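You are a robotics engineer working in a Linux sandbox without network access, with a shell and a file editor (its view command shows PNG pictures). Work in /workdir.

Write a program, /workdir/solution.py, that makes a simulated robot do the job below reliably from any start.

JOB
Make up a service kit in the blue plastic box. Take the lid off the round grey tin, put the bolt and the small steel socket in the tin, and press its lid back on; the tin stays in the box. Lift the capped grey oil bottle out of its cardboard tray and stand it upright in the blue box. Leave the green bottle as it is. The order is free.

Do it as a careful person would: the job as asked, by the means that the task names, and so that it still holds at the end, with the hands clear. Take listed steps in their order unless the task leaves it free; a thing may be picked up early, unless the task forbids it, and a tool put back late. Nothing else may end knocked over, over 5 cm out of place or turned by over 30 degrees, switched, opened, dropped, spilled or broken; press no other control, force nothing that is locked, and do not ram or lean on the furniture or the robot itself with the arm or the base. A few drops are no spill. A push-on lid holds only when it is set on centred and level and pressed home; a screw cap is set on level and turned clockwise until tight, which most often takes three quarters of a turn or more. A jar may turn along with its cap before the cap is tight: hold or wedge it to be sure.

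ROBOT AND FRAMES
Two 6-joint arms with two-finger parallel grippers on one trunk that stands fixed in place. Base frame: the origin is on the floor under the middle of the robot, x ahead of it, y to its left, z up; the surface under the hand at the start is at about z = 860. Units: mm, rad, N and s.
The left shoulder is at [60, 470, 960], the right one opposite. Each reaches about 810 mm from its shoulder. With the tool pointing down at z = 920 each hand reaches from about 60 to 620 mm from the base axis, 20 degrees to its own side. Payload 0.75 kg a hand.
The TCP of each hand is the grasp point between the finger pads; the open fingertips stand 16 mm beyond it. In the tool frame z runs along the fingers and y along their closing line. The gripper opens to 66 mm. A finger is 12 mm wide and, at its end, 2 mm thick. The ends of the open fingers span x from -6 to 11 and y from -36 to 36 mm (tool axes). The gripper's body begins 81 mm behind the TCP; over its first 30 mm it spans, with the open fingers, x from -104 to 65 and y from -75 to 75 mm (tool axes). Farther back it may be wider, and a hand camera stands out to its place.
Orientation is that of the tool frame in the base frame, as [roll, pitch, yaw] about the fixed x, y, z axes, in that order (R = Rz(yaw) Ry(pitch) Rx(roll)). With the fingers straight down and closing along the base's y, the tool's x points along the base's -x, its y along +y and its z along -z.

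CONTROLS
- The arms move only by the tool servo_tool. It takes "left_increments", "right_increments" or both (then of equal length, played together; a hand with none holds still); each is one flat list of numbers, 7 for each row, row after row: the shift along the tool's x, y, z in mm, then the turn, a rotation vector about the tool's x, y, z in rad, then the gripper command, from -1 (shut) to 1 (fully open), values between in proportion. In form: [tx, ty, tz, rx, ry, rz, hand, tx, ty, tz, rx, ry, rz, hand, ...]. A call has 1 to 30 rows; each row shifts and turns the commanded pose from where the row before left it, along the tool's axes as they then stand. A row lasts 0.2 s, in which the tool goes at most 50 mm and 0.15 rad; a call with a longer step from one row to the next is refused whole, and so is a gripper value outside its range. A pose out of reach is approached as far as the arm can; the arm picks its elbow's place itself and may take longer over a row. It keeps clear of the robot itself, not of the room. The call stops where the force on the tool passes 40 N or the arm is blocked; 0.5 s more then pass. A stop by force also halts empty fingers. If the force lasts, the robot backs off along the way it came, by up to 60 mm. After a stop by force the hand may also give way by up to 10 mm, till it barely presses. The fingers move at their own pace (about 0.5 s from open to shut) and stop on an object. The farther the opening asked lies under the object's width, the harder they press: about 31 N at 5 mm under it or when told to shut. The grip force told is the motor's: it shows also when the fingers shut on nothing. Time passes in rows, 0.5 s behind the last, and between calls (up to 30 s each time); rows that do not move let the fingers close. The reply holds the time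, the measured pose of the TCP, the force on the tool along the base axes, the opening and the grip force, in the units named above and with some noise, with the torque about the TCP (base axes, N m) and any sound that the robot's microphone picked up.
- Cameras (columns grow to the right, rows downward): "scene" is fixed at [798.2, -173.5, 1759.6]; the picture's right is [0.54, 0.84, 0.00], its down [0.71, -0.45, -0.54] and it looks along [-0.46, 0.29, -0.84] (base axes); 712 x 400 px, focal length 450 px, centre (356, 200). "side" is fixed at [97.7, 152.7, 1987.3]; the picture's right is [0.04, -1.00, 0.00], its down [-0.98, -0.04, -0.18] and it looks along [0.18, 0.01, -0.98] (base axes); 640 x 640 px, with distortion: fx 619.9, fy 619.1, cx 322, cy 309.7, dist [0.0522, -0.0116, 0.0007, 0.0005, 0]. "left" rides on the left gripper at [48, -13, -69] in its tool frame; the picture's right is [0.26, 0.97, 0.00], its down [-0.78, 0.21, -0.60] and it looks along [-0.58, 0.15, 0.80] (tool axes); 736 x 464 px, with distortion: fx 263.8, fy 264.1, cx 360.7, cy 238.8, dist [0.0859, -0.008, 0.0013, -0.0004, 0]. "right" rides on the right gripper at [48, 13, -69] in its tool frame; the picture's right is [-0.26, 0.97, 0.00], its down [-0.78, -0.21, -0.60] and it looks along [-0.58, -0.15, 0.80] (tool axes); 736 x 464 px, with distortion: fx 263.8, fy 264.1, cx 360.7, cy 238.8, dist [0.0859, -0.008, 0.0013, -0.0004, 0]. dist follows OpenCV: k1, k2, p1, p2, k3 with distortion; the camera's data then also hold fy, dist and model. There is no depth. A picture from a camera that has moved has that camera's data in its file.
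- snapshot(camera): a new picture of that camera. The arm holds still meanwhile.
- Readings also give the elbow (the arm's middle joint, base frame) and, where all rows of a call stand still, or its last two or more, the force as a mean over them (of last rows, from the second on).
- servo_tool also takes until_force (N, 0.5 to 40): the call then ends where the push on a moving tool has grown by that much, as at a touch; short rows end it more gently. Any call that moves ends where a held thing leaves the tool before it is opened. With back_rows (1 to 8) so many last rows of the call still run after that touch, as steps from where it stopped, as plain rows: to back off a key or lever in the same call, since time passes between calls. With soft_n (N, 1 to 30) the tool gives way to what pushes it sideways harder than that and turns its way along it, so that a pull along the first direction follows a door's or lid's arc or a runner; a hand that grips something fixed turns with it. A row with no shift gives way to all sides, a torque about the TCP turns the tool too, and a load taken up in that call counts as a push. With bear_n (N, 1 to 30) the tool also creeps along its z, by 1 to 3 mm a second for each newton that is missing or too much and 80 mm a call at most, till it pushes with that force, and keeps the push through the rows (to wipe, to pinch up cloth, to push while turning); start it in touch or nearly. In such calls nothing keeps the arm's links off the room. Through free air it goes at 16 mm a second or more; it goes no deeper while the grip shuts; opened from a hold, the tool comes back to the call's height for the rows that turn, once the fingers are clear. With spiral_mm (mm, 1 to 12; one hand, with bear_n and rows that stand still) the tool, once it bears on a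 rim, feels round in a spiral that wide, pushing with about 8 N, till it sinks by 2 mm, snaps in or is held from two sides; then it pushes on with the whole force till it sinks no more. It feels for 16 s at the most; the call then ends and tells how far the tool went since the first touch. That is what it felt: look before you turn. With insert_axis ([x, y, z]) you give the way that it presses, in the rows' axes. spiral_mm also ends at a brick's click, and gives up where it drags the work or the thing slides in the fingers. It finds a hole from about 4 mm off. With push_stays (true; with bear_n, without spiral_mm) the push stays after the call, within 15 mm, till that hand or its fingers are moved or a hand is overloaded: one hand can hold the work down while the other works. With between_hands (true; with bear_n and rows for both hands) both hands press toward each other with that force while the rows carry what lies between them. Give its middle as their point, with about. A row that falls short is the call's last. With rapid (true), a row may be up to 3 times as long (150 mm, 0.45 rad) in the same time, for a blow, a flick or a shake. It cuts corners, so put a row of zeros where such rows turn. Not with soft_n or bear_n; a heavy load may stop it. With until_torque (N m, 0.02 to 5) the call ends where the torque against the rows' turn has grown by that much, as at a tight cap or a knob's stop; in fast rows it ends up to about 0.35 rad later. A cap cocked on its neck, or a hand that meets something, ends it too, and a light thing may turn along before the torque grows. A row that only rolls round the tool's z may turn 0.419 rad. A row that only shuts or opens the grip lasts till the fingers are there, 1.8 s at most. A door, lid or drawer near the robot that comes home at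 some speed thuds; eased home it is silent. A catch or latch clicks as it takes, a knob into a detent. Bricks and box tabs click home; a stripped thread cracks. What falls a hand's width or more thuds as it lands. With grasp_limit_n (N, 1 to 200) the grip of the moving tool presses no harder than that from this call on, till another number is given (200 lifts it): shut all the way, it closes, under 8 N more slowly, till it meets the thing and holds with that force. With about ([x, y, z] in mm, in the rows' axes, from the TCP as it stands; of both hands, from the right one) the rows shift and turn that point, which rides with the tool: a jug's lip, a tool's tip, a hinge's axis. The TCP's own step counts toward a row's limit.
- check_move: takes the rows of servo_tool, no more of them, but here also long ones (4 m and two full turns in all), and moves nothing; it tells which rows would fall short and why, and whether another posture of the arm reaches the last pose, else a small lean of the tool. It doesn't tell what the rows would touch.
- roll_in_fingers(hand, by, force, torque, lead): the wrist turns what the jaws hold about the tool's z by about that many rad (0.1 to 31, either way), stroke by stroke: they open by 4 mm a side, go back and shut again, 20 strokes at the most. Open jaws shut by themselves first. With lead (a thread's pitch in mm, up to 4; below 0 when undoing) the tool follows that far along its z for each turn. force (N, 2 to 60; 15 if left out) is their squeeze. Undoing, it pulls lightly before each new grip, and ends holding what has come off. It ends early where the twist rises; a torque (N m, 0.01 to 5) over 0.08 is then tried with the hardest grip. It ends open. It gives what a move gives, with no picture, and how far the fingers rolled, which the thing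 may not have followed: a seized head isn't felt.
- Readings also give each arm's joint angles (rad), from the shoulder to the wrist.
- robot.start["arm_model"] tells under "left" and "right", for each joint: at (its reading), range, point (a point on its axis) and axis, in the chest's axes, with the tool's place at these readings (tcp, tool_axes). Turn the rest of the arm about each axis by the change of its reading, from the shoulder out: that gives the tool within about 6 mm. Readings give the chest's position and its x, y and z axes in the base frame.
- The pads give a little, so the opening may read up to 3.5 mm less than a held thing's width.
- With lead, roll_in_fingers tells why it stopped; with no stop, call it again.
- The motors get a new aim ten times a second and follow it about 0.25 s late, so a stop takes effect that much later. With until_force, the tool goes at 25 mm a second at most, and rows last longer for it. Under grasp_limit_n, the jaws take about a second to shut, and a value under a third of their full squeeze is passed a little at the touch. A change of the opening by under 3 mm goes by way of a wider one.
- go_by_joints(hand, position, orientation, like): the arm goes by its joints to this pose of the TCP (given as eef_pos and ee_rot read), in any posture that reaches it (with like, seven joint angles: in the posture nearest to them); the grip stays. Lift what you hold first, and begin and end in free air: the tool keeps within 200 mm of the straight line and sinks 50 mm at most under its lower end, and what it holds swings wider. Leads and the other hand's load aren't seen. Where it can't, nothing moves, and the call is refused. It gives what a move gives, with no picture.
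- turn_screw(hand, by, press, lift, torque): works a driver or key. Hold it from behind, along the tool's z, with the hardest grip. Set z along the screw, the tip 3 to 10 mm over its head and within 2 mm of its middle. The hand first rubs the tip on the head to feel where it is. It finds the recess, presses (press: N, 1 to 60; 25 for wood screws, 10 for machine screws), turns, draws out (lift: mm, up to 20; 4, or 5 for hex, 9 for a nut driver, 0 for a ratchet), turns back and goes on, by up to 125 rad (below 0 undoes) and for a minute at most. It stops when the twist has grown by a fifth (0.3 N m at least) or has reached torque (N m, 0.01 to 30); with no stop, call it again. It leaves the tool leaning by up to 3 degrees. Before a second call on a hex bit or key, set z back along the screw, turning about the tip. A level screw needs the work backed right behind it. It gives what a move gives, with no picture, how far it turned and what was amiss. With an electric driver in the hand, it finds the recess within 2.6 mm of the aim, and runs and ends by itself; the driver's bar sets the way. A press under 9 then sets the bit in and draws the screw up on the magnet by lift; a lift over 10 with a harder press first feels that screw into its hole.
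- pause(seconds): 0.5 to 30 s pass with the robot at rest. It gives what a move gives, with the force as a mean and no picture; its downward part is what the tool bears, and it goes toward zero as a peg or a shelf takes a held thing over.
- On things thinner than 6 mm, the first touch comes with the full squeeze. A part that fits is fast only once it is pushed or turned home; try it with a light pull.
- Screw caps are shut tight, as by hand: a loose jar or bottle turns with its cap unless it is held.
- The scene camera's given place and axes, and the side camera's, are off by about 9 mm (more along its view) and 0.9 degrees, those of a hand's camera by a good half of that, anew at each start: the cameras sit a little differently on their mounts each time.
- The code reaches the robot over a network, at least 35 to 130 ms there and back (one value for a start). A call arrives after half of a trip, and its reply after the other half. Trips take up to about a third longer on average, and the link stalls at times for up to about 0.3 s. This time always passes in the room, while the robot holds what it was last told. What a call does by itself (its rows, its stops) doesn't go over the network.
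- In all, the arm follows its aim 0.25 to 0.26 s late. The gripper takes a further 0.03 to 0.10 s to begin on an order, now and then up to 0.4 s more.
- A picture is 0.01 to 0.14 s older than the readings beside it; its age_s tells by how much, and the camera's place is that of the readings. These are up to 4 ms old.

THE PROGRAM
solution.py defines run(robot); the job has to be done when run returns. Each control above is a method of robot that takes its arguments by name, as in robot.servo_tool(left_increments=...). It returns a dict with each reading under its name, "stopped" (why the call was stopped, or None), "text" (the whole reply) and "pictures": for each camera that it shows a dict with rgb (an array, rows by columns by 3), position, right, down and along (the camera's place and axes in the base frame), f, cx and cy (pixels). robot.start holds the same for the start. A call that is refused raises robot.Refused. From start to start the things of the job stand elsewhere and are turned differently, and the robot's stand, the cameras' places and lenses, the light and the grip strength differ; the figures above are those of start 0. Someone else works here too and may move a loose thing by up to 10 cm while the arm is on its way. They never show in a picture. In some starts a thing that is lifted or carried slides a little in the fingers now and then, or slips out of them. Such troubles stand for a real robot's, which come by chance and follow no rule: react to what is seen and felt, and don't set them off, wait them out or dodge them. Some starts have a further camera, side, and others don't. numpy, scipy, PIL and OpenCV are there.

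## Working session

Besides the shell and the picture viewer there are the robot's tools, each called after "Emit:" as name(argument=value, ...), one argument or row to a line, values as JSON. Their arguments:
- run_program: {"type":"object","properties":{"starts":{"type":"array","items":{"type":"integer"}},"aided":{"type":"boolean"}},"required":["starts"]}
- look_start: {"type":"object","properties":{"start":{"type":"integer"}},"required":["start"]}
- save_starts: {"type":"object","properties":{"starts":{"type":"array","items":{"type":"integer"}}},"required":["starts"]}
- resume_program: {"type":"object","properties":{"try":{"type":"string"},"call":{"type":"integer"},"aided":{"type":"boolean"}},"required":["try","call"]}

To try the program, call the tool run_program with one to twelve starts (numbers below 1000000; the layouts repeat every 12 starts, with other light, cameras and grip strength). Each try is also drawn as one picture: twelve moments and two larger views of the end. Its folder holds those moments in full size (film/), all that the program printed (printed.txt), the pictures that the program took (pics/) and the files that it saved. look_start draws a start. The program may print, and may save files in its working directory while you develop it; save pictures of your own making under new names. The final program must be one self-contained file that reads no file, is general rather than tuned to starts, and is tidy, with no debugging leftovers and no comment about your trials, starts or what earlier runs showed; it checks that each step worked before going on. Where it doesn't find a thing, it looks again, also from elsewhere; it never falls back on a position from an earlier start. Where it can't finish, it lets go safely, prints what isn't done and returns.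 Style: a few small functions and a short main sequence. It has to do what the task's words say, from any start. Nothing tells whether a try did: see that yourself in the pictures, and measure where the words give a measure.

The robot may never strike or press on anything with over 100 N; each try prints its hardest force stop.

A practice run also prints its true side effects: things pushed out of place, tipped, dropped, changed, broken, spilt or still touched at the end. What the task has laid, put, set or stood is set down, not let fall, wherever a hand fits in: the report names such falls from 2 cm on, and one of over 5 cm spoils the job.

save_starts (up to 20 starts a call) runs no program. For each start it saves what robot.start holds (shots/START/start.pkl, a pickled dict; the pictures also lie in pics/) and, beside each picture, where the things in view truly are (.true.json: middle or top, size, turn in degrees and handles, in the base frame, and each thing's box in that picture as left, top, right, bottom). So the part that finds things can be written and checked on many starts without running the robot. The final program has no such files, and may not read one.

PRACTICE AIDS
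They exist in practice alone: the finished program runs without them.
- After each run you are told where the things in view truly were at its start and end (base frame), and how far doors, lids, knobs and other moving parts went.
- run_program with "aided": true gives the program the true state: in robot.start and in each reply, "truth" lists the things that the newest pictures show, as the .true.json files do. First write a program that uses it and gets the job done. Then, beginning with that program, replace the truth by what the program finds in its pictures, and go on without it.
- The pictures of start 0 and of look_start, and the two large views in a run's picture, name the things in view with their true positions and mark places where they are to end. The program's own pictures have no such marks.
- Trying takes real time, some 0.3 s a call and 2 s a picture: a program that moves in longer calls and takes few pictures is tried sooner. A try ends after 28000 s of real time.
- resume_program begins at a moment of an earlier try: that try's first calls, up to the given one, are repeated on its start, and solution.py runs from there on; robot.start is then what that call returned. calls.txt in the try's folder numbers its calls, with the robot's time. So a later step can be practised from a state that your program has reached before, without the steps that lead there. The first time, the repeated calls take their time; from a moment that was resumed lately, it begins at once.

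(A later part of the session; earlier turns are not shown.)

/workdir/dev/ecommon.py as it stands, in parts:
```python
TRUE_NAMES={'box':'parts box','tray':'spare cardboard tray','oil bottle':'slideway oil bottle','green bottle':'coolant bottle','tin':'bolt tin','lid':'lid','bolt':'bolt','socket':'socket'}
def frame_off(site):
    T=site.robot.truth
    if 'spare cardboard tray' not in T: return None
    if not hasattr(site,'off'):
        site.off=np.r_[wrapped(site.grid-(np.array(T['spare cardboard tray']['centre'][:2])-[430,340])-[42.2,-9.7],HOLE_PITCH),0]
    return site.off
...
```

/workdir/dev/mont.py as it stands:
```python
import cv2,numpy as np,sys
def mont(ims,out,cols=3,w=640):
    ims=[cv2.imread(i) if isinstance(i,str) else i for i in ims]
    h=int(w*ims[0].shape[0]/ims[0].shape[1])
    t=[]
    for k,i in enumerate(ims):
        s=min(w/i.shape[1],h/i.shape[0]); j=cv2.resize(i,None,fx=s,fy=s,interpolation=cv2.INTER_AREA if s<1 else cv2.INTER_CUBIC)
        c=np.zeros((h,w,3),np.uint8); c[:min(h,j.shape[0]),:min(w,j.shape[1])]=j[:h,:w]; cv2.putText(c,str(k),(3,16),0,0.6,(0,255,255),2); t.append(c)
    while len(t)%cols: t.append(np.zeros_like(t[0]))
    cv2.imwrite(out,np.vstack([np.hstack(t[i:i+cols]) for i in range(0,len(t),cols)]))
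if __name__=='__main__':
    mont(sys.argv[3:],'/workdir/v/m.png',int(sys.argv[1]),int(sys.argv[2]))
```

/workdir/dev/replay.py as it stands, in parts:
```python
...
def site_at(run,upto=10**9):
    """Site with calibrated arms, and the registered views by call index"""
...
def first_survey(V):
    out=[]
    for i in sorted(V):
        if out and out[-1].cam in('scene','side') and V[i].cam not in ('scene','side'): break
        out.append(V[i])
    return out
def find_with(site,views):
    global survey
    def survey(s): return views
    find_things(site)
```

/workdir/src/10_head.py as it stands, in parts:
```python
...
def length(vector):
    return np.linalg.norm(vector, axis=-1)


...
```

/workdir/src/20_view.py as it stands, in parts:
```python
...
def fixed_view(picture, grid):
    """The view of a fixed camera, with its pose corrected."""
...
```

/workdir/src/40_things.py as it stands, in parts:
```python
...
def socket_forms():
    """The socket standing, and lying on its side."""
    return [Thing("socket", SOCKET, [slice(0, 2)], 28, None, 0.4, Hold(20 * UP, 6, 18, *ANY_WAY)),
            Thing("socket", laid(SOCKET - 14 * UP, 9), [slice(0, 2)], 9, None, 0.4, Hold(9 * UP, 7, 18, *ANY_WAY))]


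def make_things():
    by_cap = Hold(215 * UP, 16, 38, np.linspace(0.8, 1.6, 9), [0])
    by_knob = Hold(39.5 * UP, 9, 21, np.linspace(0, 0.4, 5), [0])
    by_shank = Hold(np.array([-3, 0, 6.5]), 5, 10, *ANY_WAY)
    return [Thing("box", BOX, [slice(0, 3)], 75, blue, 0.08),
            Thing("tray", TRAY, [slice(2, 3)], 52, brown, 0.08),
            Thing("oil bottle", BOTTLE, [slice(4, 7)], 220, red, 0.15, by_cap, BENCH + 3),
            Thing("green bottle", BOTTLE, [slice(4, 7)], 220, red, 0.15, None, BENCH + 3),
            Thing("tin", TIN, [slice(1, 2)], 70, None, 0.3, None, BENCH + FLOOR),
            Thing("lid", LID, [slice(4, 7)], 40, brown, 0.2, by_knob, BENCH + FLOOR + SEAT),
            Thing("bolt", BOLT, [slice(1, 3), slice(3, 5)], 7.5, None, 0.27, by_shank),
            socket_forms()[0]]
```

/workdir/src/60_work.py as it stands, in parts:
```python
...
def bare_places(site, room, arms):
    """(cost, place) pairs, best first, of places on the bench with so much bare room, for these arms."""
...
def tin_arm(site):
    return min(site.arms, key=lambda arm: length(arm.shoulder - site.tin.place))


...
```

```bash
cd /workdir && cat src/50_plan.py src/60_work.py
```

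```text
# ---------------------------------------------------------------- planning

HEADROOM = BENCH + 90  # the hands travel above this level
LIFT = 50.0  # a thing is first lifted straight up by this much
# A thing in the hand: its foot and its skin in the tool frame, and the tool's axes when it stood.
Load = collections.namedtuple("Load", "thing foot skin axes")
Grasp = collections.namedtuple("Grasp", "cost arm axes")


class Site:
    """The robot, and what it knows of the things on the bench."""

    def __init__(self, robot):
        self.robot, self.grid, self.views, self.troubles = robot, None, [], 0
        self.arms = [Arm(self, "right"), Arm(self, "left")]
        self.things = make_things()
        self.box, self.tray, self.oil, self.green, self.tin, self.lid, self.bolt, self.socket = self.things
        self.loose = [self.bolt, self.socket]  # the parts that are not yet in the tin
        self.covered = 0  # the area of its floor that the others cover

    def known(self, but=None):
        held = [arm.load.thing for arm in self.arms if arm.load]
        return [thing for thing in self.things if thing.score and thing is not but and thing not in held]


def hand_balls(opening):
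    """Balls (x, y, z, radius) that cover the gripper in its tool frame; the fingertips come first."""
    fingers = [(x * (4 + 0.145 * up), y * (opening / 2 + 1 + 0.215 * up), FINGERTIP - up, 1.2 + 0.215 * up)
               for up in (1.5, 6, 12, 19, 27, 36, 46, 58, 71, 85) for x in (-1, 1) for y in (-1, 1)]
    rails = [(-10, y, -105, 28) for y in range(-50, 51, 25)]
    cameras = [(52, 0, -84, 24), (30, 0, -110, 26), (-80, 0, -118, 36)]
    return np.array(fingers + rails + cameras + [(0, 0, -z, 43) for z in (135, 170, 205)])


def judge(site, arm, opening, load=None, but=None):
    """A function that tells how awkward an arm's posture is; infinite if it touches a thing."""
    points = np.vstack([np.zeros(3)] + [thing.posed(thing.skin) for thing in site.known(but)])
    if load:  # the place that it came from is free
        points = points[length((points - load.thing.place)[:, :2]) > load.thing.radius + 8]
    obstacles = cKDTree(points)
    balls = np.vstack([hand_balls(opening), np.pad(load.skin if load else np.zeros((0, 3)), [(0, 0), (0, 1)])])
    radii = np.r_[balls[:, 3], np.full(16, 40)]

    def strain(joints):
        place, axes, pivots, _ = arm.chain(joints + arm.errors[:6])
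        links = np.linspace(pivots[[1, 2]], pivots[[2, 4]], 8).reshape(-1, 3)
        middles = np.vstack([place + (balls[:, :3] + PAD_MIDDLE) @ axes.T, links]) + arm.errors[6:9]
        gap = (obstacles.query(middles, distance_upper_bound=75)[0] - radii).min()
        if gap < -1:
            return np.inf
        return (2 * max(1 - gap / 25, 0) ** 2 + 0.5 * max(7 - gap, 0) + 25 * max(1 - joints[2], 0) ** 2
                + 2 * max(0.2 - abs(joints[4]), 0) + 0.3 * abs(joints[3]) + 0.1 * abs(joints[5])
                + 20 * arm.near_stop(joints))

    return strain


def worst(strain, arm, axes, *places):
    """The greatest strain of an arm at these places; infinite if one is out of its reach."""
    cost = 0
    for joints in (arm.solve(place, axes) for place in places):
        cost = np.inf if arm.near_stop(joints) else max(cost, strain(joints))
        if np.isinf(cost):
            break
    return cost


def cheapest(choices, what):
    """The choice of least cost among (cost, choice) pairs."""
    cost, choice = min(choices, key=lambda pair: pair[0], default=(np.inf, None))
    if np.isinf(cost):
        raise Trouble(f"there is no {what}")
    log('   chose', what, round(cost, 2))  # DEV
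    return choice


def lowest(arm, axes):
    """How far the hand and its load reach below the pads."""
    points = np.vstack([hand_balls(arm.opening)[:4, :3], arm.load.skin if arm.load else np.zeros(3)])
    return -(points @ axes[2]).min()


def route(site, arm, place, axes):
    """The three legs up, over and down to a pose, clear of all things."""
    strain, pace = judge(site, arm, max(arm.opening, arm.width), arm.load), 25 if arm.load else 42
    near = length((place - arm.pose[0])[:2]) < 40

    def rises(end):
        least = 0 if near else max(HEADROOM + lowest(arm, end[1]) - end[0][2], 0)
        for rise in least + np.array([0, 25, 50, 80, 120, 170]):
            way = arm.line(end, (end[0] + rise * UP, end[1]), pace / 2)
            if max(map(strain, way[len(way) // 3:])) < np.inf:
                yield rise / 300, way

    routes, way_out = [], (0, arm.line(arm.pose, (arm.pose[0] + 150 * UP, arm.pose[1]), 10))
    for (up_cost, up), (down_cost, down) in itertools.product([*rises(arm.pose)] or [way_out], rises((place, axes))):
        costs = [strain(joints) for joints in arc(up[-1], down[-1], 50)]
        legs = [up, arc(up[-1], down[-1], pace), down[-2::-1] + [arm.solve(place, axes)]]
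        routes.append((up_cost + down_cost + max(costs) + np.mean(costs), legs))
    return cheapest(routes, f"free way for the {arm.side} hand")


def travel(site, arm, place, axes):
    """Go to a pose. The joints' friction alone can set off a stop, so it is tried once more after one."""
    for last_try in (False, True):
        with contextlib.suppress(() if last_try else Stopped):
            for leg in route(site, arm, place, axes):
                if len(leg) > 1:
                    arm.drive(leg)
            return


def grasp_place(thing, axes):
    """Where the pads go to take a thing with these tool axes, the fingertips just clear of the ground."""
    place = thing.posed(thing.hold.point) + (thing.hold.depth - FINGERTIP) * axes[:, 2]
    tips = place[2] + hand_balls(thing.hold.width)[:4, :3] @ axes[2]
    return place + max(thing.place[2] + 3 - tips.min(), 0) * UP


def as_load(thing, place, axes):
    """A thing as it sits in a hand that has shut on it in this pose."""
    off_centre = (thing.posed(thing.hold.point) - place) @ axes * [0, 1, 0]
    return Load(thing, (thing.place - place) @ axes - off_centre,
                (thing.posed(thing.skin[::5]) - place) @ axes - off_centre, axes)


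def standing_poses(site, arm, load, foot):
    """(cost, pose) pairs in which a hand would stand its load at `foot`."""
    strain = judge(site, arm, load.thing.hold.width + 26, None, load.thing)
    rise = max(HEADROOM - foot[2], 25) * UP
    ahead = load.axes @ [-1, 0, 1]
    for swing in bearing(foot - arm.shoulder) - bearing(ahead) + 0.35 * np.arange(-4, 5):
        axes = turn(swing * UP) @ load.axes
        place = foot - axes @ load.foot
        yield worst(strain, arm, axes, place, place + rise), (place, axes)


def grasps(site, arm, thing, goal=None):
    """The ways in which an arm can take a thing, and stand it at `goal` if there is one."""
    strain = judge(site, arm, thing.hold.width + 26, None, thing)
    lying = np.ptp(thing.shape[..., 0]) > np.ptp(thing.shape[..., 1]) + 5
    outward = bearing(thing.place - arm.shoulder)
    headings = thing.yaw + np.array([0, np.pi]) if lying else outward + 0.3 * np.arange(-10, 11)
    rise = max(HEADROOM - thing.place[2], LIFT) * UP
    for lean, slant in itertools.product(thing.hold.leans, thing.hold.slants):
        options = []
        for heading in headings:
            axes = attitude(heading, lean, slant)
            place = grasp_place(thing, axes)
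            options.append((worst(strain, arm, axes, place, place - 35 * axes[:, 2], place + rise), place, axes))
        cost, place, axes = min(options, key=lambda option: option[0])
        if cost < np.inf and goal is not None:
            cost += min(later for later, _ in standing_poses(site, arm, as_load(thing, place, axes), goal))
        yield Grasp(cost + abs(lean) + 3 * abs(slant), arm, axes)


def best_grasp(site, thing, arms, goal):
    return min((grasp for arm in arms for grasp in grasps(site, arm, thing, goal)), key=lambda grasp: grasp.cost)


def viewpoint(site, arm, target, back, wish=None):
    """A pose from which a hand's camera looks down on a target, with tool axes like `wish`."""
    strain, outward = judge(site, arm, OPEN, arm.load), bearing(target - arm.shoulder)
    wish = attitude(outward) if wish is None else wish
    others = [attitude(outward + swing, lean) for swing in (0, -0.7, 0.7) for lean in np.arange(0, 1.25, 0.15)]
    poses = [(target - reach * axes[:, 2] - 0.15 * reach * toward(bearing(axes @ [-1, 0, 1])), axes)
             for axes in [wish, *others] for reach in (back, 1.4 * back)]
    return cheapest([(worst(strain, arm, axes, place) + length(rotvec(axes @ wish.T)) + length(place - target) / 100,
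                      (place, axes)) for place, axes in poses], "place to look from")


# ---------------------------------------------------------------- looking

# Poses for looking the bench over with the left hand, as x, y, z, heading and lean; the last is its rest.
ROUND = [(300, 110, 1120, -1.3, 0), (230, 200, 1120, -0.6, -0.1), (280, 330, 1130, 0.1, 0), (220, 420, 1135, -0.9, 0.1)]
WORK_AREA = (400, 0), (200, 450)  # its middle and its reach


def go_to(site, arm, stop):
    x, y, z, heading, lean = stop * np.array([1, *[np.sign(arm.shoulder[1]), 1] * 2])
    if length(arm.pose[0] - [x, y, z]) > 20:
        travel(site, arm, np.array([x, y, z]), attitude(heading, lean))


def rest(site, arm):
    go_to(site, arm, ROUND[-1])


def survey(site):
    """Take pictures of the whole bench with every camera, from other places after each trouble."""
    views, aside = [], np.r_[25 * toward(2.4 * site.troubles), 0.2 * np.sin(site.troubles), 0] * (site.troubles > 0)
    for arm in site.arms:
        for stop in ROUND:
            go_to(site, arm, stop + aside)
            arm.grip(OPEN)
            views.append(arm.look())
        if arm.mount_fit < 0.6 or not arm.errors.any():
            raise Trouble(f"the {arm.side} camera does not show both its fingers and the holes in the bench")
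    for camera in sorted({"scene", "side"} & set(site.robot.start["pictures"])):
        views.append(fixed_view(site.robot.snapshot(camera=camera)["pictures"][camera], site.grid))
    return views


def see(site, thing, views, middle, reach, forms=None):
    """Note where the views show a thing, in one of its forms, within reach of `middle`; tell whether they do."""
    found = max((spot(form, views, middle, reach, site.known(thing)) for form in forms or [thing]), key=score_of)
    log('   see', thing.name, len(views), found.place, np.degrees(found.yaw).round(), round(found.score, 2), 'h', found.height, miss_of(site, found))  # DEV
    return thing.become(found)


def need(site, thing, views, middle, reach):
    if not see(site, thing, views, middle, reach):
        raise Trouble(f"the {thing.name} is not to be seen")


def score_of(thing):
    return thing.score


def ground(site, place):
    """The place on the bench, or on the floor of the box or tray, that lies under this one."""
    return at_height(place, BENCH + FLOOR * (site.box.covers(place) or site.tray.covers(place)))


def find_bottles(site):
    """Find the red caps, and tell the bottles apart by the colour under them."""
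    caps = []
    site.oil.score = site.green.score = 0
    for _ in range(2):
        caps.append(spot(site.oil, site.views, (420, 180), (200, 450), caps))
    for cap in caps:
        greenish = tint_at(site.views, green, cap.posed(lathe((150, 20), (165, 20)))).mean()
        bottle = site.green if greenish > 0.1 else site.oil
        log('   cap', cap.place, cap.score, greenish, refined(cap, site.views).place, refined(cap, site.views).score)  # DEV
        if not bottle.score:
            bottle.become(bottle.moved(ground(site, cap.place), 0, cap.score))


def find_lid(site):
    """Find the lid by its knob, at any height, and the tin under it or else by its rim."""
    lid, tin = site.lid, site.tin
    guesses = [spot(lid.moved(z * UP, 0), site.views, *WORK_AREA) for z in BENCH + np.arange(0, 81, 20)]
    found = max((refined(guess, site.views) for guess in guesses), key=score_of)
    log('   lid', [(g.place, round(g.score, 2)) for g in guesses], found.place, found.score)  # DEV
    log('   found lid', found.place, found.score, miss_of(site, found))  # DEV
    lid.score = 0
    if not (lid.become(found) and site.box.covers(lid.place) and lid.place[2] > tin.place[2] + SEAT - 10):
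        need(site, tin, site.views, site.box.place, 110)
    elif not tin.score or length((lid.place - tin.place)[:2]) > 30:  # a lid that fell back may lie off centre
        tin.place, tin.score = at_height(lid.place, tin.place[2]), lid.score


def find_part(site, part):
    part.score = 0
    forms = socket_forms() if part is site.socket else [part.moved(BENCH * UP, 0)]
    if see(site, part, site.views, *WORK_AREA, forms):
        part.place = ground(site, part.place)


def find_things(site):
    site.views = survey(site)
    need(site, site.box, site.views, *WORK_AREA)
    need(site, site.tray, site.views, (430, 200), (130, 400))
    find_bottles(site)
    find_lid(site)
    for part in site.loose:
        find_part(site, part)


def look_at(site, arm, target, back, wish=None):
    travel(site, arm, *viewpoint(site, arm, target, back, wish))
    arm.grip(OPEN)
    return arm.look()


def confirm(site, thing, view):
    """Note just where a close view shows a thing, which must be about where it was."""
    if view.place[2] > thing.place[2] + thing.height + 50:
        found = spot(thing, [view], thing.place, 15, site.known(thing), 0.06)
    else:
        found = refined(thing, [view])
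    log('   confirm', thing.name, found.place - thing.place, np.degrees(found.yaw - thing.yaw).round(), round(found.score, 2), miss_of(site, found))  # DEV
    if found.score < 0.7 * thing.enough or length(found.place - thing.place) > 12:
        raise Trouble(f"the {thing.name} is not where it should be")
    thing.place, thing.yaw = found.place, found.yaw


# ---------------------------------------------------------------- handling

def close_in(site, arm, thing, axes):
    """Bring the open fingers up to a thing, looking twice on the way that it is still there."""
    log('PICK', thing.name, arm.side, np.degrees([bearing(axes @ [-1, 0, 1]), np.arccos(-axes[2, 2]), axes[2, 1]]))  # DEV
    confirm(site, thing, look_at(site, arm, thing.posed(thing.hold.point), 110, axes if axes[2, 2] < -0.75 else None))
    arm.opening = min(thing.hold.width + 26, OPEN)
    ready = grasp_place(thing, axes) - 40 * axes[:, 2]
    travel(site, arm, ready, axes)
    arm.settle(ready, axes, 3)
    confirm(site, thing, arm.look())


def pick(site, thing, grasp):
    """Grip a thing and lift it clear. Gives the arm that holds it."""
    cost, arm, axes = grasp
    log('   cost', cost)  # DEV
    if np.isinf(cost):
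        raise Trouble(f"there is no way to take the {thing.name}")
    rest(site, site.arms[arm is site.arms[0]])
    close_in(site, arm, thing, axes)
    place = grasp_place(thing, axes)
    for back, pace in ((6, 12), (0, 4)):
        arm.move(place - back * axes[:, 2], axes, pace)
        arm.settle(place - back * axes[:, 2], axes, 1.5)
    load = as_load(thing, *arm.pose)
    arm.grip(0)
    log('   gripped', arm.width, arm.pose[0] - place)  # DEV
    if not -6 < arm.width - thing.hold.width < 4:
        raise Trouble(f"the fingers missed the {thing.name}")
    arm.load = load
    arm.move(place + LIFT * UP, axes, 6)
    log('   lifted', arm.width, arm.pose[0] - place); tr(site, arm)  # DEV
    return arm


def release(arm, back=45):
    """Open the fingers a little, and draw them back."""
    arm.load = None
    arm.grip(min(arm.width + 12, OPEN))
    place, axes = arm.pose
    arm.move(place - back * axes[:, 2], axes, 10)


def put(site, arm, foot, over=15, push=5):
    """Stand the load at `foot`, coming from so many mm over it and pushing so many on."""
    thing = arm.load.thing
    place, axes = cheapest(standing_poses(site, arm, arm.load, foot), f"way to set the {thing.name} down")
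    log('PUT', thing.name, foot, place)  # DEV
    travel(site, arm, place + (over + 12) * UP, axes)
    arm.look()
    arm.move(place + over * UP, axes, 6)
    arm.settle(at_height(place, arm.pose[0][2]), axes)
    tr(site, arm)  # DEV
    arm.move(place - push * UP, axes, 4, free=False)
    log('   down', arm.pose[0] - place, np.degrees(rotvec(arm.pose[1] @ axes.T)), arm.force, arm.width); tr(site, arm)  # DEV
    if abs(arm.pose[0][2] - place[2]) > 8:
        raise Trouble(f"the {thing.name} did not come to rest at the right height")
    arm.move(arm.pose[0] - 2 * UP, arm.pose[1], free=False)
    thing.place, thing.yaw = foot, thing.yaw + rotvec(axes @ arm.load.axes.T)[2]
    release(arm)
    tr(site, arm)  # DEV


def let_go(site, arm):
    """Free a hand: put its load back, or failing that lower it till it rests."""
    with contextlib.suppress(Trouble):
        if arm.load:
            put(site, arm, arm.load.thing.place)
    height = np.inf
    while arm.load and arm.pose[0][2] < height - 3:
        height = arm.pose[0][2]
        with contextlib.suppress(Trouble):
            arm.move(arm.pose[0] - 22 * UP, arm.pose[1], 5, free=False)
    if arm.opening == 0:
        release(arm)


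def bare_places(site, room, arms):
    """(cost, place) pairs, best first, of places on the bench with so much bare room, for these arms."""
    places, rooms = bare_spots(site.views, site.known())
    reach = np.max([length(places - arm.shoulder) for arm in arms], 0)
    costs = np.maximum(reach, 400) - 4 * np.minimum(rooms, room + 35)
    fit = (rooms >= room) & (300 < reach) & (reach < 700) & ~site.box.covers(places) & ~site.tray.covers(places)
    return [(costs[i], places[i]) for i in np.argsort(costs) if fit[i]]


def take(site, thing, arms, goal=None):
    """Lift a thing with one of these arms, which can stand it at `goal`; the other may have to pass it on."""
    if not thing.score:
        raise Trouble(f"the {thing.name} is not to be seen")
    grasp = best_grasp(site, thing, arms, goal)
    for _, between in bare_places(site, thing.radius - 2, site.arms)[:1] if grasp.cost > 2.5 else []:
        first = best_grasp(site, thing, site.arms, between)
        second = best_grasp(site, thing.moved(between, thing.yaw), arms, goal)
        log('   relay?', between, grasp.cost, first.cost, second.cost)  # DEV
        if max(first.cost, second.cost) + 1 < grasp.cost:
            put(site, pick(site, thing, first), between)
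            grasp = best_grasp(site, thing, arms, goal)
    return pick(site, thing, grasp)


# ---------------------------------------------------------------- the job

def tin_arm(site):
    return min(site.arms, key=lambda arm: length(arm.shoulder - site.tin.place))


def look_into_tin(site):
    """Note where the open tin is, and tell how much of its floor is covered."""
    view = look_at(site, tin_arm(site), site.tin.place + 70 * UP, 70)
    confirm(site, site.tin, view)
    log('   covered', covered_area(site.tin, view))  # DEV
    return covered_area(site.tin, view)


def open_tin(site):
    """Lay the lid on the bench, unless it lies there already."""
    if site.lid.place[2] > BENCH + 8 or site.box.covers(site.lid.place):
        aside = cheapest(bare_places(site, 55, [tin_arm(site)]), "bare place for the lid")
        put(site, take(site, site.lid, [tin_arm(site)], aside), aside)
    site.covered = look_into_tin(site)


def lower_into_tin(site, arm):
    """Lower the load to just over the floor of the tin, let go of it and come right out."""
    strain, outward = judge(site, arm, arm.width), bearing(site.tin.place - arm.shoulder)
    axes = cheapest([(worst(strain, arm, axes, site.tin.place + 50 * UP - 75 * axes[:, 2]) + 3 * lean, axes)
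                     for lean in np.arange(0, 0.5, 0.05) for axes in [attitude(outward, lean)]], "way into the tin")
    over = 50 * UP - 75 * axes[:, 2]
    travel(site, arm, site.tin.place + over, axes)
    confirm(site, site.tin, arm.look())
    arm.settle(site.tin.place + over, axes, 1.5)
    depth = min(84, 107 - lowest(arm, axes))
    arm.move(site.tin.place + over + depth * axes[:, 2], axes, 8, free=False)
    log('   in tin', np.degrees(np.arccos(-axes[2, 2])), arm.pose[0] - site.tin.place - over - depth * axes[:, 2], arm.width); tr(site, arm)  # DEV
    release(arm, depth)


def fill_tin(site, part):
    """Put a part in the open tin, unless it is in it already."""
    covered = look_into_tin(site)
    if covered < site.covered + 200:
        lower_into_tin(site, take(site, part, [tin_arm(site)]))
        part.score = 0
        covered = look_into_tin(site)
    tr(site, tin_arm(site))  # DEV
    if covered < site.covered + 200:
        raise Trouble(f"the {part.name} is not to be seen in the tin")
    site.covered, part.score = covered, 0
    site.loose.remove(part)


def close_tin(site):
    """Press the lid on, and make sure by ear and eye that it is home."""
    open_tin(site)
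    seat = site.tin.place + SEAT * UP
    arm = take(site, site.lid, [tin_arm(site)], seat)
    arm.sounds = ""
    put(site, arm, seat, 22, 18)
    outward = bearing(seat - arm.shoulder)
    views = [look_at(site, arm, seat + 40 * UP, 70, attitude(outward + swing, 0.2)) for swing in (-1, 1)]
    found = refined(site.lid, views)
    log('   seated', found.place - seat, found.score, arm.sounds); tr(site, arm)  # DEV
    if arm.sounds.rfind("snap") <= arm.sounds.rfind("pop") or found.score < 0.5 or abs(found.place[2] - seat[2]) > 3:
        raise Trouble("the lid is not home")
    site.lid.place, site.tin.place = found.place, at_height(found.place, site.tin.place[2])


def room_in_box(site):
    """The place on the floor of the box that lies farthest from its walls and from the tin."""
    cells = level_cells((0, 0), (130, 80), 2, FLOOR).reshape(-1, 3)
    from_walls = np.min([132, 82] - np.abs(cells[:, :2]), 1)
    from_tin = length((site.box.posed(cells) - site.tin.place)[:, :2]) - 46
    return site.box.posed(cells[(np.minimum(from_walls, from_tin) - 0.2 * np.abs(cells[:, 1])).argmax()])


def move_bottle(site):
    goal = room_in_box(site)
    arm = take(site, site.oil, site.arms, goal)
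    put(site, arm, goal, 20, 11)
    confirm(site, site.oil, look_at(site, arm, goal + 216 * UP, 110))
    tr(site, arm)  # DEV


def persist(site, step, *things):
    """Do a step; after trouble let go, look at everything afresh and try again. Tell whether it got done."""
    for _ in range(6):
        try:
            if not site.views:
                for arm in site.arms:
                    let_go(site, arm)
                find_things(site)
            step(site, *things)
            return True
        except (Trouble, site.robot.Refused) as trouble:
            print(f"Trouble: {trouble}.")
            log('TROUBLE', trouble); tr(site, None)  # DEV
            site.views, site.troubles = [], site.troubles + 1
    return False


def run(robot):
    robot = Recorder(robot)  # DEV
    site = Site(robot)
    for arm in site.arms:
        arm.register(robot.start["pictures"][arm.side])
    opened = persist(site, open_tin)
    done = {"the bolt in the tin": opened and persist(site, fill_tin, site.bolt),
            "the socket in the tin": opened and persist(site, fill_tin, site.socket),
            "the lid pressed back on": opened and persist(site, close_tin)}
    site.views = []
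    done["the oil bottle standing in the box"] = persist(site, move_bottle)
    for arm in site.arms:
        with contextlib.suppress(Trouble, robot.Refused):
            let_go(site, arm)
            rest(site, arm)
    missing = [step for step in done if not done[step]]
    print(f"Not done: {', '.join(missing)}." if missing else "The kit is made up.")
    tr(site, None)  # DEV
```

```bash
cd /workdir && cat dev/r11.py dev/replay.py dev/final.sh dev/sum.sh dev/lg.sh dev/mk.sh
```

```text
exec(open('/workdir/dev/replay.py').read())
import glob,time
def log(*a): pass
cv2.setNumThreads(1)
def cands(thing,views,screens):
    guess, overhead = thing.moved(at_height(WORK_AREA[0], thing.place[2]), thing.yaw), 1e6 * UP
    radius = np.abs(guess.outline(overhead)[0]); step = max(1.5, radius.min() / 25)
    swing = 1.5 * step / radius.max() * (np.ptp(radius) > 1); span = np.pi * len(thing.marks)
    turns = np.arange(0, span, swing) - span / 2 if swing else [0.0]
    groups = [(view.place, [view]) for view in views]
    return [match(r, groups, 16, step / 3, np.unique(np.linspace(-swing, swing, 7)), screens)[0] for r in match(guess, [(overhead, views)], WORK_AREA[1], step, turns, screens, 5)]
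runs=[d.split('/')[-1] for d in sorted(glob.glob('/workdir/runs/025*'))+sorted(glob.glob('/workdir/runs/018*'))+sorted(glob.glob('/workdir/runs/017*'))][int(sys.argv[1])::2]
for run in runs:
    site,V,R=site_at(run,32); views=first_survey(V); site.views=views
    need(site,site.box,views,*WORK_AREA); need(site,site.tray,views,(430,200),(130,400)); find_bottles(site); find_lid(site)
    T=views[0].truth; off=frame_off(site); out=[]
    site.bolt.become(site.bolt.moved(at_height(np.array(T['bolt']['centre'])+off,BENCH),np.radians(T['bolt']['yaw']),1))
    for mask in (0,1):
        vs=[copy.copy(v) for v in views]
        if mask:
            for v in vs: v.clear=v.clear*(cv2.erode(v.rgb.min(2),np.ones((3,3),np.uint8))<250).view(np.uint8)
        for vv in (vs,[v for v in vs if v.cam!='side']):
            o=[]
            for name,forms in (('bolt',[site.bolt]),('socket',socket_forms())):
                t=np.array(T[name]['centre'])+off; C=[c for f in forms for c in cands(f,vv,site.known(site.bolt if name=='bolt' else site.socket))]
                near=lambda c:length((c.place-t)[:2])
                o.append('%.2f/%.2f'%(max([c.score for c in C if near(c)<4 and c.height!=9] or [0]),max([c.score for c in C if near(c)>25] or [0])))
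            out.append(' '.join(o))
    print(run,' | '.join(out),flush=True)
exec(open('/workdir/dev/data.py').read())
exec(open('/workdir/dev/ecommon.py').read())
def log(*a):
    if 'settle' not in str(a[0]) and 'chose' not in str(a[0]): print(' ',*a)
def site_at(run,upto=10**9):
    """Site with calibrated arms, and the registered views by call index"""
    R=rec(run); F=Fake(R[0][3]); F.truth={}; site=Site(F); V={}
    def upd(o):
        for t in things_of(o.get('truth') or []):
            if 'centre' in t: F.truth[t['name']+('40' if t['name']=='lid' and max(t['size'])<60 else '')]=t
    upd(R[0][3])
    for arm in site.arms:
        arm.register(F.start['pictures'][arm.side])
    A={a.side:a for a in site.arms}; last=None
    for i,(n,k,tag,o) in enumerate(R[1:upto+1],1):
        upd(o)
        if n=='servo_tool':
            a=A[[x for x in k if 'incr' in x][0].split('_')[0]]; a.note(o); a.opening=33*(k[a.side+'_increments'][-1]+1)
        elif n=='snapshot':
            c=k['camera']
            V[i]=A[c].register(o['pictures'][c]) if c in A else fixed_view(o['pictures'][c],site.grid)
            V[i].cam=c; V[i].truth=dict(F.truth); V[i].i=i; V[i].hand=A[c].pose if c in A else None; V[i].opening=A[c].opening if c in A else None
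    return site,V,R
def first_survey(V):
    out=[]
    for i in sorted(V):
        if out and out[-1].cam in('scene','side') and V[i].cam not in ('scene','side'): break
        out.append(V[i])
    return out
def find_with(site,views):
    global survey
    def survey(s): return views
    find_things(site)
#!/bin/bash
cd /workdir; cat src/*.py | grep -v '# DEV$' > solution.py; python3 -m py_compile solution.py
awk 'length>120{print FILENAME": "FNR": "length}' solution.py; wc -l solution.py
python3 - <<'P'
import ast,re
s=open('/workdir/solution.py').read(); t=ast.parse(s)
names=[n.name for n in ast.walk(t) if isinstance(n,(ast.FunctionDef,ast.ClassDef))]+[x.id for n in t.body if isinstance(n,ast.Assign) for x in n.targets if isinstance(x,ast.Name)]+[a.asname or a.name for n in t.body if isinstance(n,(ast.Import,ast.ImportFrom)) for a in n.names]
print('unused:',[n for n in names if len(re.findall(r'\b'+n+r'\b',s))<2]); print('dev:',re.findall(r'\b(?:log|tr|miss_of|Recorder|open)\(',s.replace('np.log(','')))
P
#!/bin/bash
# one line per run: lid press, contents, troubles
for d in /workdir/runs/$1*; do python3 - $d <<'P'
import sys,re
d=sys.argv[1]; L=[re.sub(r'\s+',' ',l) for l in open(d+'/dev.txt')]
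out=[]
for i,l in enumerate(L):
    if 'seated' in l: out.append(l.strip()[7:])
    if 'TROUBLE' in l: out.append('| '+l.strip()[8:50]+' '+(re.sub(r'green bottle.*?y\S+','',L[i+1])[16:90] if i+1<len(L) else ''))
cov=[int(l.split()[1]) for l in L if l.startswith(' covered')]
cs=[float(re.search(r'\] \S+ ([\d.]+)',l).group(1)) for l in L if l.startswith(' confirm')]
print(d.split('/')[-1],cov,'minconf',min(cs),*out)
P
done
#!/bin/bash
grep -v "settle\|chose\|see box\|see tray\|   cap \|   lid \[" /workdir/runs/$1/dev.txt | sed 's/green bottle \[[^]]*\] t[0-9]* y[-0-9.]*//; s/np.float64//g; s/array//g; s/  */ /g' | cut -c1-${2:-230}
#!/bin/bash
cd /workdir; cat src/*.py dev/devlog.py dev/ecommon.py dev/$1 > solution.py; python3 -m py_compile solution.py
```

```bash
cd /workdir && python3 - <<'P'
import re
p='src/60_work.py'; s=open(p).read()
old='''        views.append(fixed_view(site.robot.snapshot(camera=camera)["pictures"][camera], site.grid))
    return views
'''
new='''        views.append(fixed_view(site.robot.snapshot(camera=camera)["pictures"][camera], site.grid))
    for view in views:  # where one camera is dazzled, the others decide
        view.clear &= cv2.erode(view.rgb.min(2), np.ones((3, 3), np.uint8)) < 250
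    return views
'''
assert old in s; open(p,'w').write(s.replace(old,new))
p='src/40_things.py'; s=open(p).read()
s=s.replace('28, None, 0.4, Hold','28, None, 0.34, Hold').replace('9, None, 0.4, Hold','9, None, 0.34, Hold').replace('7.5, None, 0.27, by_shank','7.5, None, 0.24, by_shank')
open(p,'w').write(s)
P
grep -n "0.34\|0.24" src/40_things.py; cat dev/data.py | head -60; cat dev/ecommon.py; ls runs | tail -50; nproc
```

```text
15:    return ramp(contrast(rgb, 2, 0), 0.12, 0.34)
27:    return ramp(contrast(rgb, 0, 2), 0.1, 0.24) * (1 - red(rgb)) * (1 - green(rgb))
262:    return [Thing("socket", SOCKET, [slice(0, 2)], 28, None, 0.34, Hold(20 * UP, 6, 18, *ANY_WAY)),
263:            Thing("socket", laid(SOCKET - 14 * UP, 9), [slice(0, 2)], 9, None, 0.34, Hold(9 * UP, 7, 18, *ANY_WAY))]
276:            Thing("bolt", BOLT, [slice(1, 3), slice(3, 5)], 7.5, None, 0.24, by_shank),
import pickle,glob,sys,os,json
sys.path.insert(0,'/workdir/dev')
for f in sorted(glob.glob('/workdir/src/*.py')): exec(compile(open(f).read(),f,'exec'))
from mont import mont
np.set_printoptions(precision=1, suppress=True, linewidth=200)
def log(*a): pass
def things_of(t): return t['things'] if isinstance(t,dict) else t
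def load(run):
    D=pickle.load(open(f'/workdir/runs/{run}/views.pkl','rb')); V={}
    for i,k in enumerate(D['views']):
        A=k['axes']
        v=View(dict(rgb=cv2.imdecode(k['png'],1),position=k['place'],right=A[:,0],down=A[:,1],along=A[:,2],f=k['focal'][0],fy=k['focal'][1],cx=k['centre'][0],cy=k['centre'][1],dist=k['lens']))
        v.tag=k['tag']; v.truth=k['truth']; V[k['tag'] if k['tag'] not in V else k['tag']+str(i)]=v
    return V,D
def true(T,name,size=None):
    for t in T:
        if t['name']==name and 'centre' in t and (size is None or abs(t['size'][0]-size)<8): return np.array(t['centre']),np.radians(t['yaw'])
def bgr(i): return np.ascontiguousarray(i[...,::-1])
def lab(i,t):
    i=i.copy(); cv2.putText(i,t,(30,18),0,0.7,(0,255,255),2); return i
def rec(run):
    R=[]; f=open(f'/workdir/runs/{run}/rec.pkl','rb')
    while True:
        try: name,k,tag,o=pickle.load(f)
        except Exception: break
        for p in (o.get('pictures') or {}).values(): p['rgb']=cv2.imdecode(p['rgb'],1)
        R.append((name,k,tag,o))
    return R
class Fake:
    def __init__(s,start): s.start=start
def truths(R):
    T={}
    for _,_,_,o in R:
        for t in things_of(o.get('truth') or []):
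            if 'centre' in t: T[t['name']+('40' if t['name']=='lid' and max(t['size'])<60 else '')]=t
    return T
RUNS=['010_start%d'%s for s in (12,13,14,15,16,17,6,19,20,9,10,23)]
def dataset(runs=None):
    for run,(V,T,g) in pickle.load(open('/workdir/dev/set.pkl','rb')).items():
        if runs and run[9:] not in runs: continue
        W={}
        for k,d in V.items():
            A=d['axes']; v=View(dict(rgb=cv2.imdecode(d['rgb'],1),position=d['place'],right=A[:,0],down=A[:,1],along=A[:,2],f=d['focal'][0],fy=d['focal'][1],cx=d['centre'][0],cy=d['centre'][1],dist=d['lens']))
            v.truth=d.get('truth',T); v.tag=k; v.nodes=d['nodes']; W[k]=v
        yield run[9:],W,T,g
def ortho(v,z,x0,x1,y0,y1,res=1.0):
    uv=v.project(lattice(np.arange(x1,x0,-res),np.arange(y1,y0,-res),[z])[:,:,0]).astype(np.float32)
    return cv2.remap(v.rgb,uv[...,0],uv[...,1],cv2.INTER_LINEAR)
TRUE_NAMES={'box':'parts box','tray':'spare cardboard tray','oil bottle':'slideway oil bottle','green bottle':'coolant bottle','tin':'bolt tin','lid':'lid','bolt':'bolt','socket':'socket'}
def frame_off(site):
    T=site.robot.truth
    if 'spare cardboard tray' not in T: return None
    if not hasattr(site,'off'):
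        site.off=np.r_[wrapped(site.grid-(np.array(T['spare cardboard tray']['centre'][:2])-[430,340])-[42.2,-9.7],HOLE_PITCH),0]
    return site.off
def miss_of(site,f):
    off=frame_off(site); T=site.robot.truth
    if off is None or TRUE_NAMES[f.name] not in T: return ''
    return 'err %s'%(f.place-off-T[TRUE_NAMES[f.name]]['centre'])[:2]
def tr(site,arm):
    off=frame_off(site)
    if off is None: return
    old=dict(site.robot.truth); site.robot.snapshot(camera=arm.side if arm else 'scene'); T=site.robot.truth; seen=getattr(site,'seen',{}); out=[]
    for n in ('tin','lid','bolt','socket','oil bottle','green bottle','box'):
        t=T.get(TRUE_NAMES[n])
        if t and seen.get(n)!=(t['centre'],t['tilt']):
            out.append('%s %s t%s y%s'%(n,np.array(t['centre'])+off,t['tilt'],t['yaw'])); seen[n]=(t['centre'],t['tilt'])
    site.seen=seen
    log('      TRUTH hand',arm and arm.pose[0],*out)
015_start1
015_start10
015_start19
015_start23
015_start5
015_start7
016_start1
016_start19
016_start7
017_start24
017_start29
017_start30
017_start32
017_start33
017_start35
018_start101
018_start102
018_start103
018_start104
018_start106
018_start107
018_start109
018_start110
018_start111
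018_start112
018_start36
018_start48
019_start114
019_start115
019_start116
019_start118
020_start118
021_start1201
021_start1202
021_start1203
021_start1204
021_start1205
021_start1206
021_start1207
021_start1208
021_start1209
021_start1210
021_start1211
021_start1212
025_start112
025_start1202
025_start2014
025_start2017
025_start2024
025_start2039
2
```

```bash
cd /workdir && cat > dev/r12.py <<'P'
exec(open('/workdir/dev/replay.py').read())
import glob,time
def log(*a): pass
cv2.setNumThreads(1)
runs=[d.split('/')[-1] for d in sorted(glob.glob('/workdir/runs/025*'))+sorted(glob.glob('/workdir/runs/018*'))+sorted(glob.glob('/workdir/runs/017*'))][int(sys.argv[1])::2]
for run in runs:
    site0,V,R=site_at(run,32); views=first_survey(V); T=views[0].truth
    for mask in (0,1):
        vs=[copy.copy(v) for v in views]
        fr=[]
        if mask:
            for v in vs:
                m=cv2.erode(v.rgb.min(2),np.ones((3,3),np.uint8))<250; fr.append(1-m.mean()); v.clear=v.clear&m
            if max(fr)<0.02: continue
        site=copy.copy(site0); site.things=make_things(); site.box, site.tray, site.oil, site.green, site.tin, site.lid, site.bolt, site.socket = site.things; site.loose=[site.bolt,site.socket]
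        site.robot.truth=T
        try: find_with(site,vs)
        except Trouble as e: print(run,'TROUBLE',e); continue
        off=frame_off(site); out=[]
        for t in site.things:
            out.append('%s %.2f %.1f'%(t.name[:4],t.score,length((t.place-off-T[TRUE_NAMES[t.name]]['centre'])[:2])))
        b=bare_places(site,55,[tin_arm(site)])[0]
        print(run[9:],mask,'%.2f'%max(fr or [0]),' | '.join(out),b[1][:2],flush=True)
P
(OMP_NUM_THREADS=1 python3 dev/r12.py 0 > /tmp/r12a.txt 2>&1 & OMP_NUM_THREADS=1 python3 dev/r12.py 1 > /tmp/r12b.txt 2>&1; wait); cat /tmp/r12a.txt /tmp/r12b.txt
```

```text
112 0 0.00 box 0.22 0.7 | tray 0.21 3.3 | oil  0.56 0.6 | gree 0.63 0.6 | tin 0.60 0.4 | lid 0.60 0.4 | bolt 0.60 0.7 | sock 0.55 0.6 [ 342. -342.]
112 1 0.03 box 0.22 0.7 | tray 0.21 3.3 | oil  0.56 0.6 | gree 0.63 0.6 | tin 0.60 0.4 | lid 0.60 0.4 | bolt 0.60 0.7 | sock 0.55 0.6 [ 342. -342.]
2014 0 0.00 box 0.15 1.5 | tray 0.21 4.1 | oil  0.53 0.1 | gree 0.60 0.7 | tin 0.81 0.4 | lid 0.81 0.4 | bolt 0.42 0.6 | sock 0.65 0.7 [ 378. -306.]
2014 1 0.04 box 0.15 1.5 | tray 0.21 4.1 | oil  0.53 0.1 | gree 0.60 0.7 | tin 0.81 0.4 | lid 0.81 0.4 | bolt 0.42 0.6 | sock 0.65 0.7 [ 384. -360.]
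2024 0 0.00 box 0.24 0.4 | tray 0.25 5.2 | oil  0.65 0.8 | gree 0.75 1.4 | tin 0.77 0.3 | lid 0.77 0.3 | bolt 0.52 0.5 | sock 0.45 0.3 [ 390. -342.]
2024 1 0.06 box 0.24 0.4 | tray 0.25 5.2 | oil  0.65 0.8 | gree 0.75 1.4 | tin 0.77 0.3 | lid 0.77 0.3 | bolt 0.52 0.5 | sock 0.58 0.3 [ 396. -324.]
101 0 0.00 box 0.31 0.5 | tray 0.25 4.3 | oil  0.45 0.4 | gree 0.55 0.1 | tin 0.74 0.4 | lid 0.74 0.4 | bolt 0.39 1.1 | sock 0.59 1.2 [ 312. -336.]
103 0 0.00 box 0.24 0.1 | tray 0.20 5.0 | oil  0.49 1.9 | gree 0.44 0.4 | tin 0.76 0.4 | lid 0.76 0.4 | bolt 0.49 0.3 | sock 0.49 0.4 [ 354. -318.]
106 0 0.00 box 0.22 1.5 | tray 0.23 4.0 | oil  0.56 0.6 | gree 0.59 1.7 | tin 0.80 0.3 | lid 0.80 0.3 | bolt 0.33 0.6 | sock 0.64 0.8 [ 384. -342.]
109 0 0.00 box 0.20 0.3 | tray 0.23 1.8 | oil  0.52 1.1 | gree 0.49 1.4 | tin 0.80 0.3 | lid 0.80 0.3 | bolt 0.43 1.6 | sock 0.64 0.2 [ 342. -372.]
109 1 0.05 box 0.20 0.3 | tray 0.23 1.8 | oil  0.56 1.1 | gree 0.49 1.4 | tin 0.80 0.3 | lid 0.80 0.3 | bolt 0.43 1.6 | sock 0.65 0.2 [ 324. -318.]
111 0 0.00 box 0.26 1.1 | tray 0.31 5.7 | oil  0.56 0.8 | gree 0.55 0.8 | tin 0.62 0.0 | lid 0.62 0.0 | bolt 0.43 0.4 | sock 0.54 0.4 [ 390. -384.]
111 1 0.02 box 0.26 1.1 | tray 0.31 5.7 | oil  0.56 0.8 | gree 0.55 0.8 | tin 0.62 0.0 | lid 0.62 0.0 | bolt 0.45 0.4 | sock 0.59 0.4 [ 396. -390.]
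36 0 0.00 box 0.27 1.6 | tray 0.21 4.7 | oil  0.54 0.5 | gree 0.48 2.0 | tin 0.58 0.4 | lid 0.58 0.4 | bolt 0.43 0.9 | sock 0.43 0.6 [ 336. -318.]
36 1 0.03 box 0.27 1.6 | tray 0.21 4.7 | oil  0.55 0.5 | gree 0.48 2.0 | tin 0.58 0.4 | lid 0.58 0.4 | bolt 0.43 0.9 | sock 0.55 0.7 [ 312. -306.]
24 0 0.00 box 0.26 0.9 | tray 0.20 11.4 | oil  0.48 0.4 | gree 0.46 1.9 | tin 0.62 0.3 | lid 0.62 0.3 | bolt 0.38 0.9 | sock 0.47 0.9 [ 402. -360.]
24 1 0.04 box 0.26 0.9 | tray 0.21 11.5 | oil  0.48 0.4 | gree 0.46 1.9 | tin 0.62 0.3 | lid 0.62 0.3 | bolt 0.38 0.9 | sock 0.49 0.9 [ 402. -348.]
30 0 0.00 box 0.27 0.3 | tray 0.23 3.2 | oil  0.48 0.3 | gree 0.57 1.4 | tin 0.61 0.3 | lid 0.61 0.3 | bolt 0.43 0.8 | sock 0.48 0.4 [ 402. -372.]
30 1 0.11 box 0.27 0.3 | tray 0.23 3.2 | oil  0.49 0.7 | gree 0.57 1.4 | tin 0.61 0.3 | lid 0.61 0.3 | bolt 0.43 0.4 | sock 0.50 0.8 [ 324. -366.]
33 0 0.00 box 0.26 0.7 | tray 0.26 2.6 | oil  0.47 1.2 | gree 0.59 0.6 | tin 0.76 0.3 | lid 0.76 0.3 | bolt 0.51 1.1 | sock 0.49 0.8 [ 402. -318.]
33 1 0.05 box 0.26 0.7 | tray 0.26 2.6 | oil  0.47 1.2 | gree 0.59 0.6 | tin 0.76 0.3 | lid 0.76 0.3 | bolt 0.51 1.1 | sock 0.61 0.6 [ 420. -342.]
1202 0 0.00 box 0.26 0.9 | tray 0.25 3.8 | oil  0.44 1.0 | gree 0.30 0.6 | tin 0.57 0.2 | lid 0.57 0.2 | bolt 0.34 0.4 | sock 0.36 0.6 [ 390. -366.]
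1202 1 0.24 box 0.27 0.9 | tray 0.27 3.8 | oil  0.45 1.0 | gree 0.30 0.6 | tin 0.57 0.2 | lid 0.57 0.2 | bolt 0.37 0.4 | sock 0.66 0.6 [ 432. -372.]
2017 0 0.00 box 0.26 0.2 | tray 0.24 4.2 | oil  0.58 0.7 | gree 0.55 1.0 | tin 0.80 0.5 | lid 0.80 0.5 | bolt 0.45 0.7 | sock 0.60 0.3 [ 348. -360.]
2017 1 0.07 box 0.26 0.2 | tray 0.24 4.2 | oil  0.58 0.7 | gree 0.55 1.0 | tin 0.80 0.5 | lid 0.80 0.5 | bolt 0.46 0.7 | sock 0.60 0.3 [ 402. -318.]
2039 0 0.00 box 0.17 0.8 | tray 0.20 3.2 | oil  0.55 0.5 | gree 0.50 1.1 | tin 0.81 0.4 | lid 0.81 0.4 | bolt 0.49 0.7 | sock 0.49 0.9 [ 330. -360.]
2039 1 0.07 box 0.17 0.8 | tray 0.20 3.2 | oil  0.58 0.5 | gree 0.50 1.1 | tin 0.81 0.4 | lid 0.81 0.4 | bolt 0.49 0.7 | sock 0.62 0.9 [ 330. -360.]
102 0 0.00 box 0.18 1.1 | tray 0.21 3.8 | oil  0.46 0.4 | gree 0.50 1.4 | tin 0.65 0.2 | lid 0.65 0.2 | bolt 0.48 0.5 | sock 0.41 0.8 [ 366. -378.]
102 1 0.06 box 0.19 1.1 | tray 0.21 3.8 | oil  0.48 0.4 | gree 0.50 1.4 | tin 0.65 0.2 | lid 0.65 0.2 | bolt 0.48 0.5 | sock 0.41 0.8 [ 402. -360.]
104 0 0.00 box 0.22 0.3 | tray 0.24 1.3 | oil  0.67 1.1 | gree 0.55 1.6 | tin 0.78 0.3 | lid 0.78 0.3 | bolt 0.47 0.9 | sock 0.52 0.3 [ 414. -366.]
104 1 0.10 box 0.23 0.3 | tray 0.24 1.3 | oil  0.68 1.1 | gree 0.55 1.6 | tin 0.78 0.3 | lid 0.78 0.3 | bolt 0.48 0.9 | sock 0.54 0.3 [ 348. -348.]
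107 0 0.00 box 0.28 0.7 | tray 0.23 2.5 | oil  0.59 0.7 | gree 0.65 1.3 | tin 0.86 0.3 | lid 0.86 0.3 | bolt 0.50 0.4 | sock 0.56 0.3 [ 408. -336.]
110 0 0.00 box 0.24 0.8 | tray 0.24 4.0 | oil  0.35 1.2 | gree 0.43 1.2 | tin 0.51 0.4 | lid 0.51 0.4 | bolt 0.49 0.8 | sock 0.48 1.1 [ 390. -390.]
112 0 0.00 box 0.22 0.7 | tray 0.21 3.3 | oil  0.59 0.6 | gree 0.60 1.2 | tin 0.66 0.6 | lid 0.66 0.6 | bolt 0.59 1.4 | sock 0.51 0.8 [ 408. -372.]
112 1 0.03 box 0.22 0.7 | tray 0.21 3.3 | oil  0.59 0.6 | gree 0.60 1.2 | tin 0.66 0.6 | lid 0.66 0.6 | bolt 0.59 1.4 | sock 0.51 0.8 [ 408. -372.]
48 0 0.00 box 0.22 0.4 | tray 0.21 3.1 | oil  0.53 0.1 | gree 0.53 1.9 | tin 0.74 0.2 | lid 0.74 0.2 | bolt 0.46 0.8 | sock 0.51 0.5 [ 396. -330.]
48 1 0.05 box 0.22 0.4 | tray 0.21 3.1 | oil  0.53 0.1 | gree 0.53 1.9 | tin 0.74 0.2 | lid 0.74 0.2 | bolt 0.46 0.8 | sock 0.51 0.5 [ 336. -318.]
29 0 0.00 box 0.25 1.3 | tray 0.25 3.8 | oil  0.49 0.3 | gree 0.55 0.8 | tin 0.78 0.3 | lid 0.78 0.3 | bolt 0.49 0.8 | sock 0.45 0.8 [ 300. -318.]
32 0 0.00 box 0.23 0.6 | tray 0.26 3.9 | oil  0.61 1.2 | gree 0.63 1.7 | tin 0.83 0.3 | lid 0.83 0.3 | bolt 0.46 0.8 | sock 0.57 0.3 [ 396. -330.]
35 0 0.00 box 0.30 0.6 | tray 0.22 3.3 | oil  0.58 0.8 | gree 0.63 1.2 | tin 0.68 0.3 | lid 0.68 0.3 | bolt 0.49 0.4 | sock 0.57 0.4 [ 402. -354.]
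```

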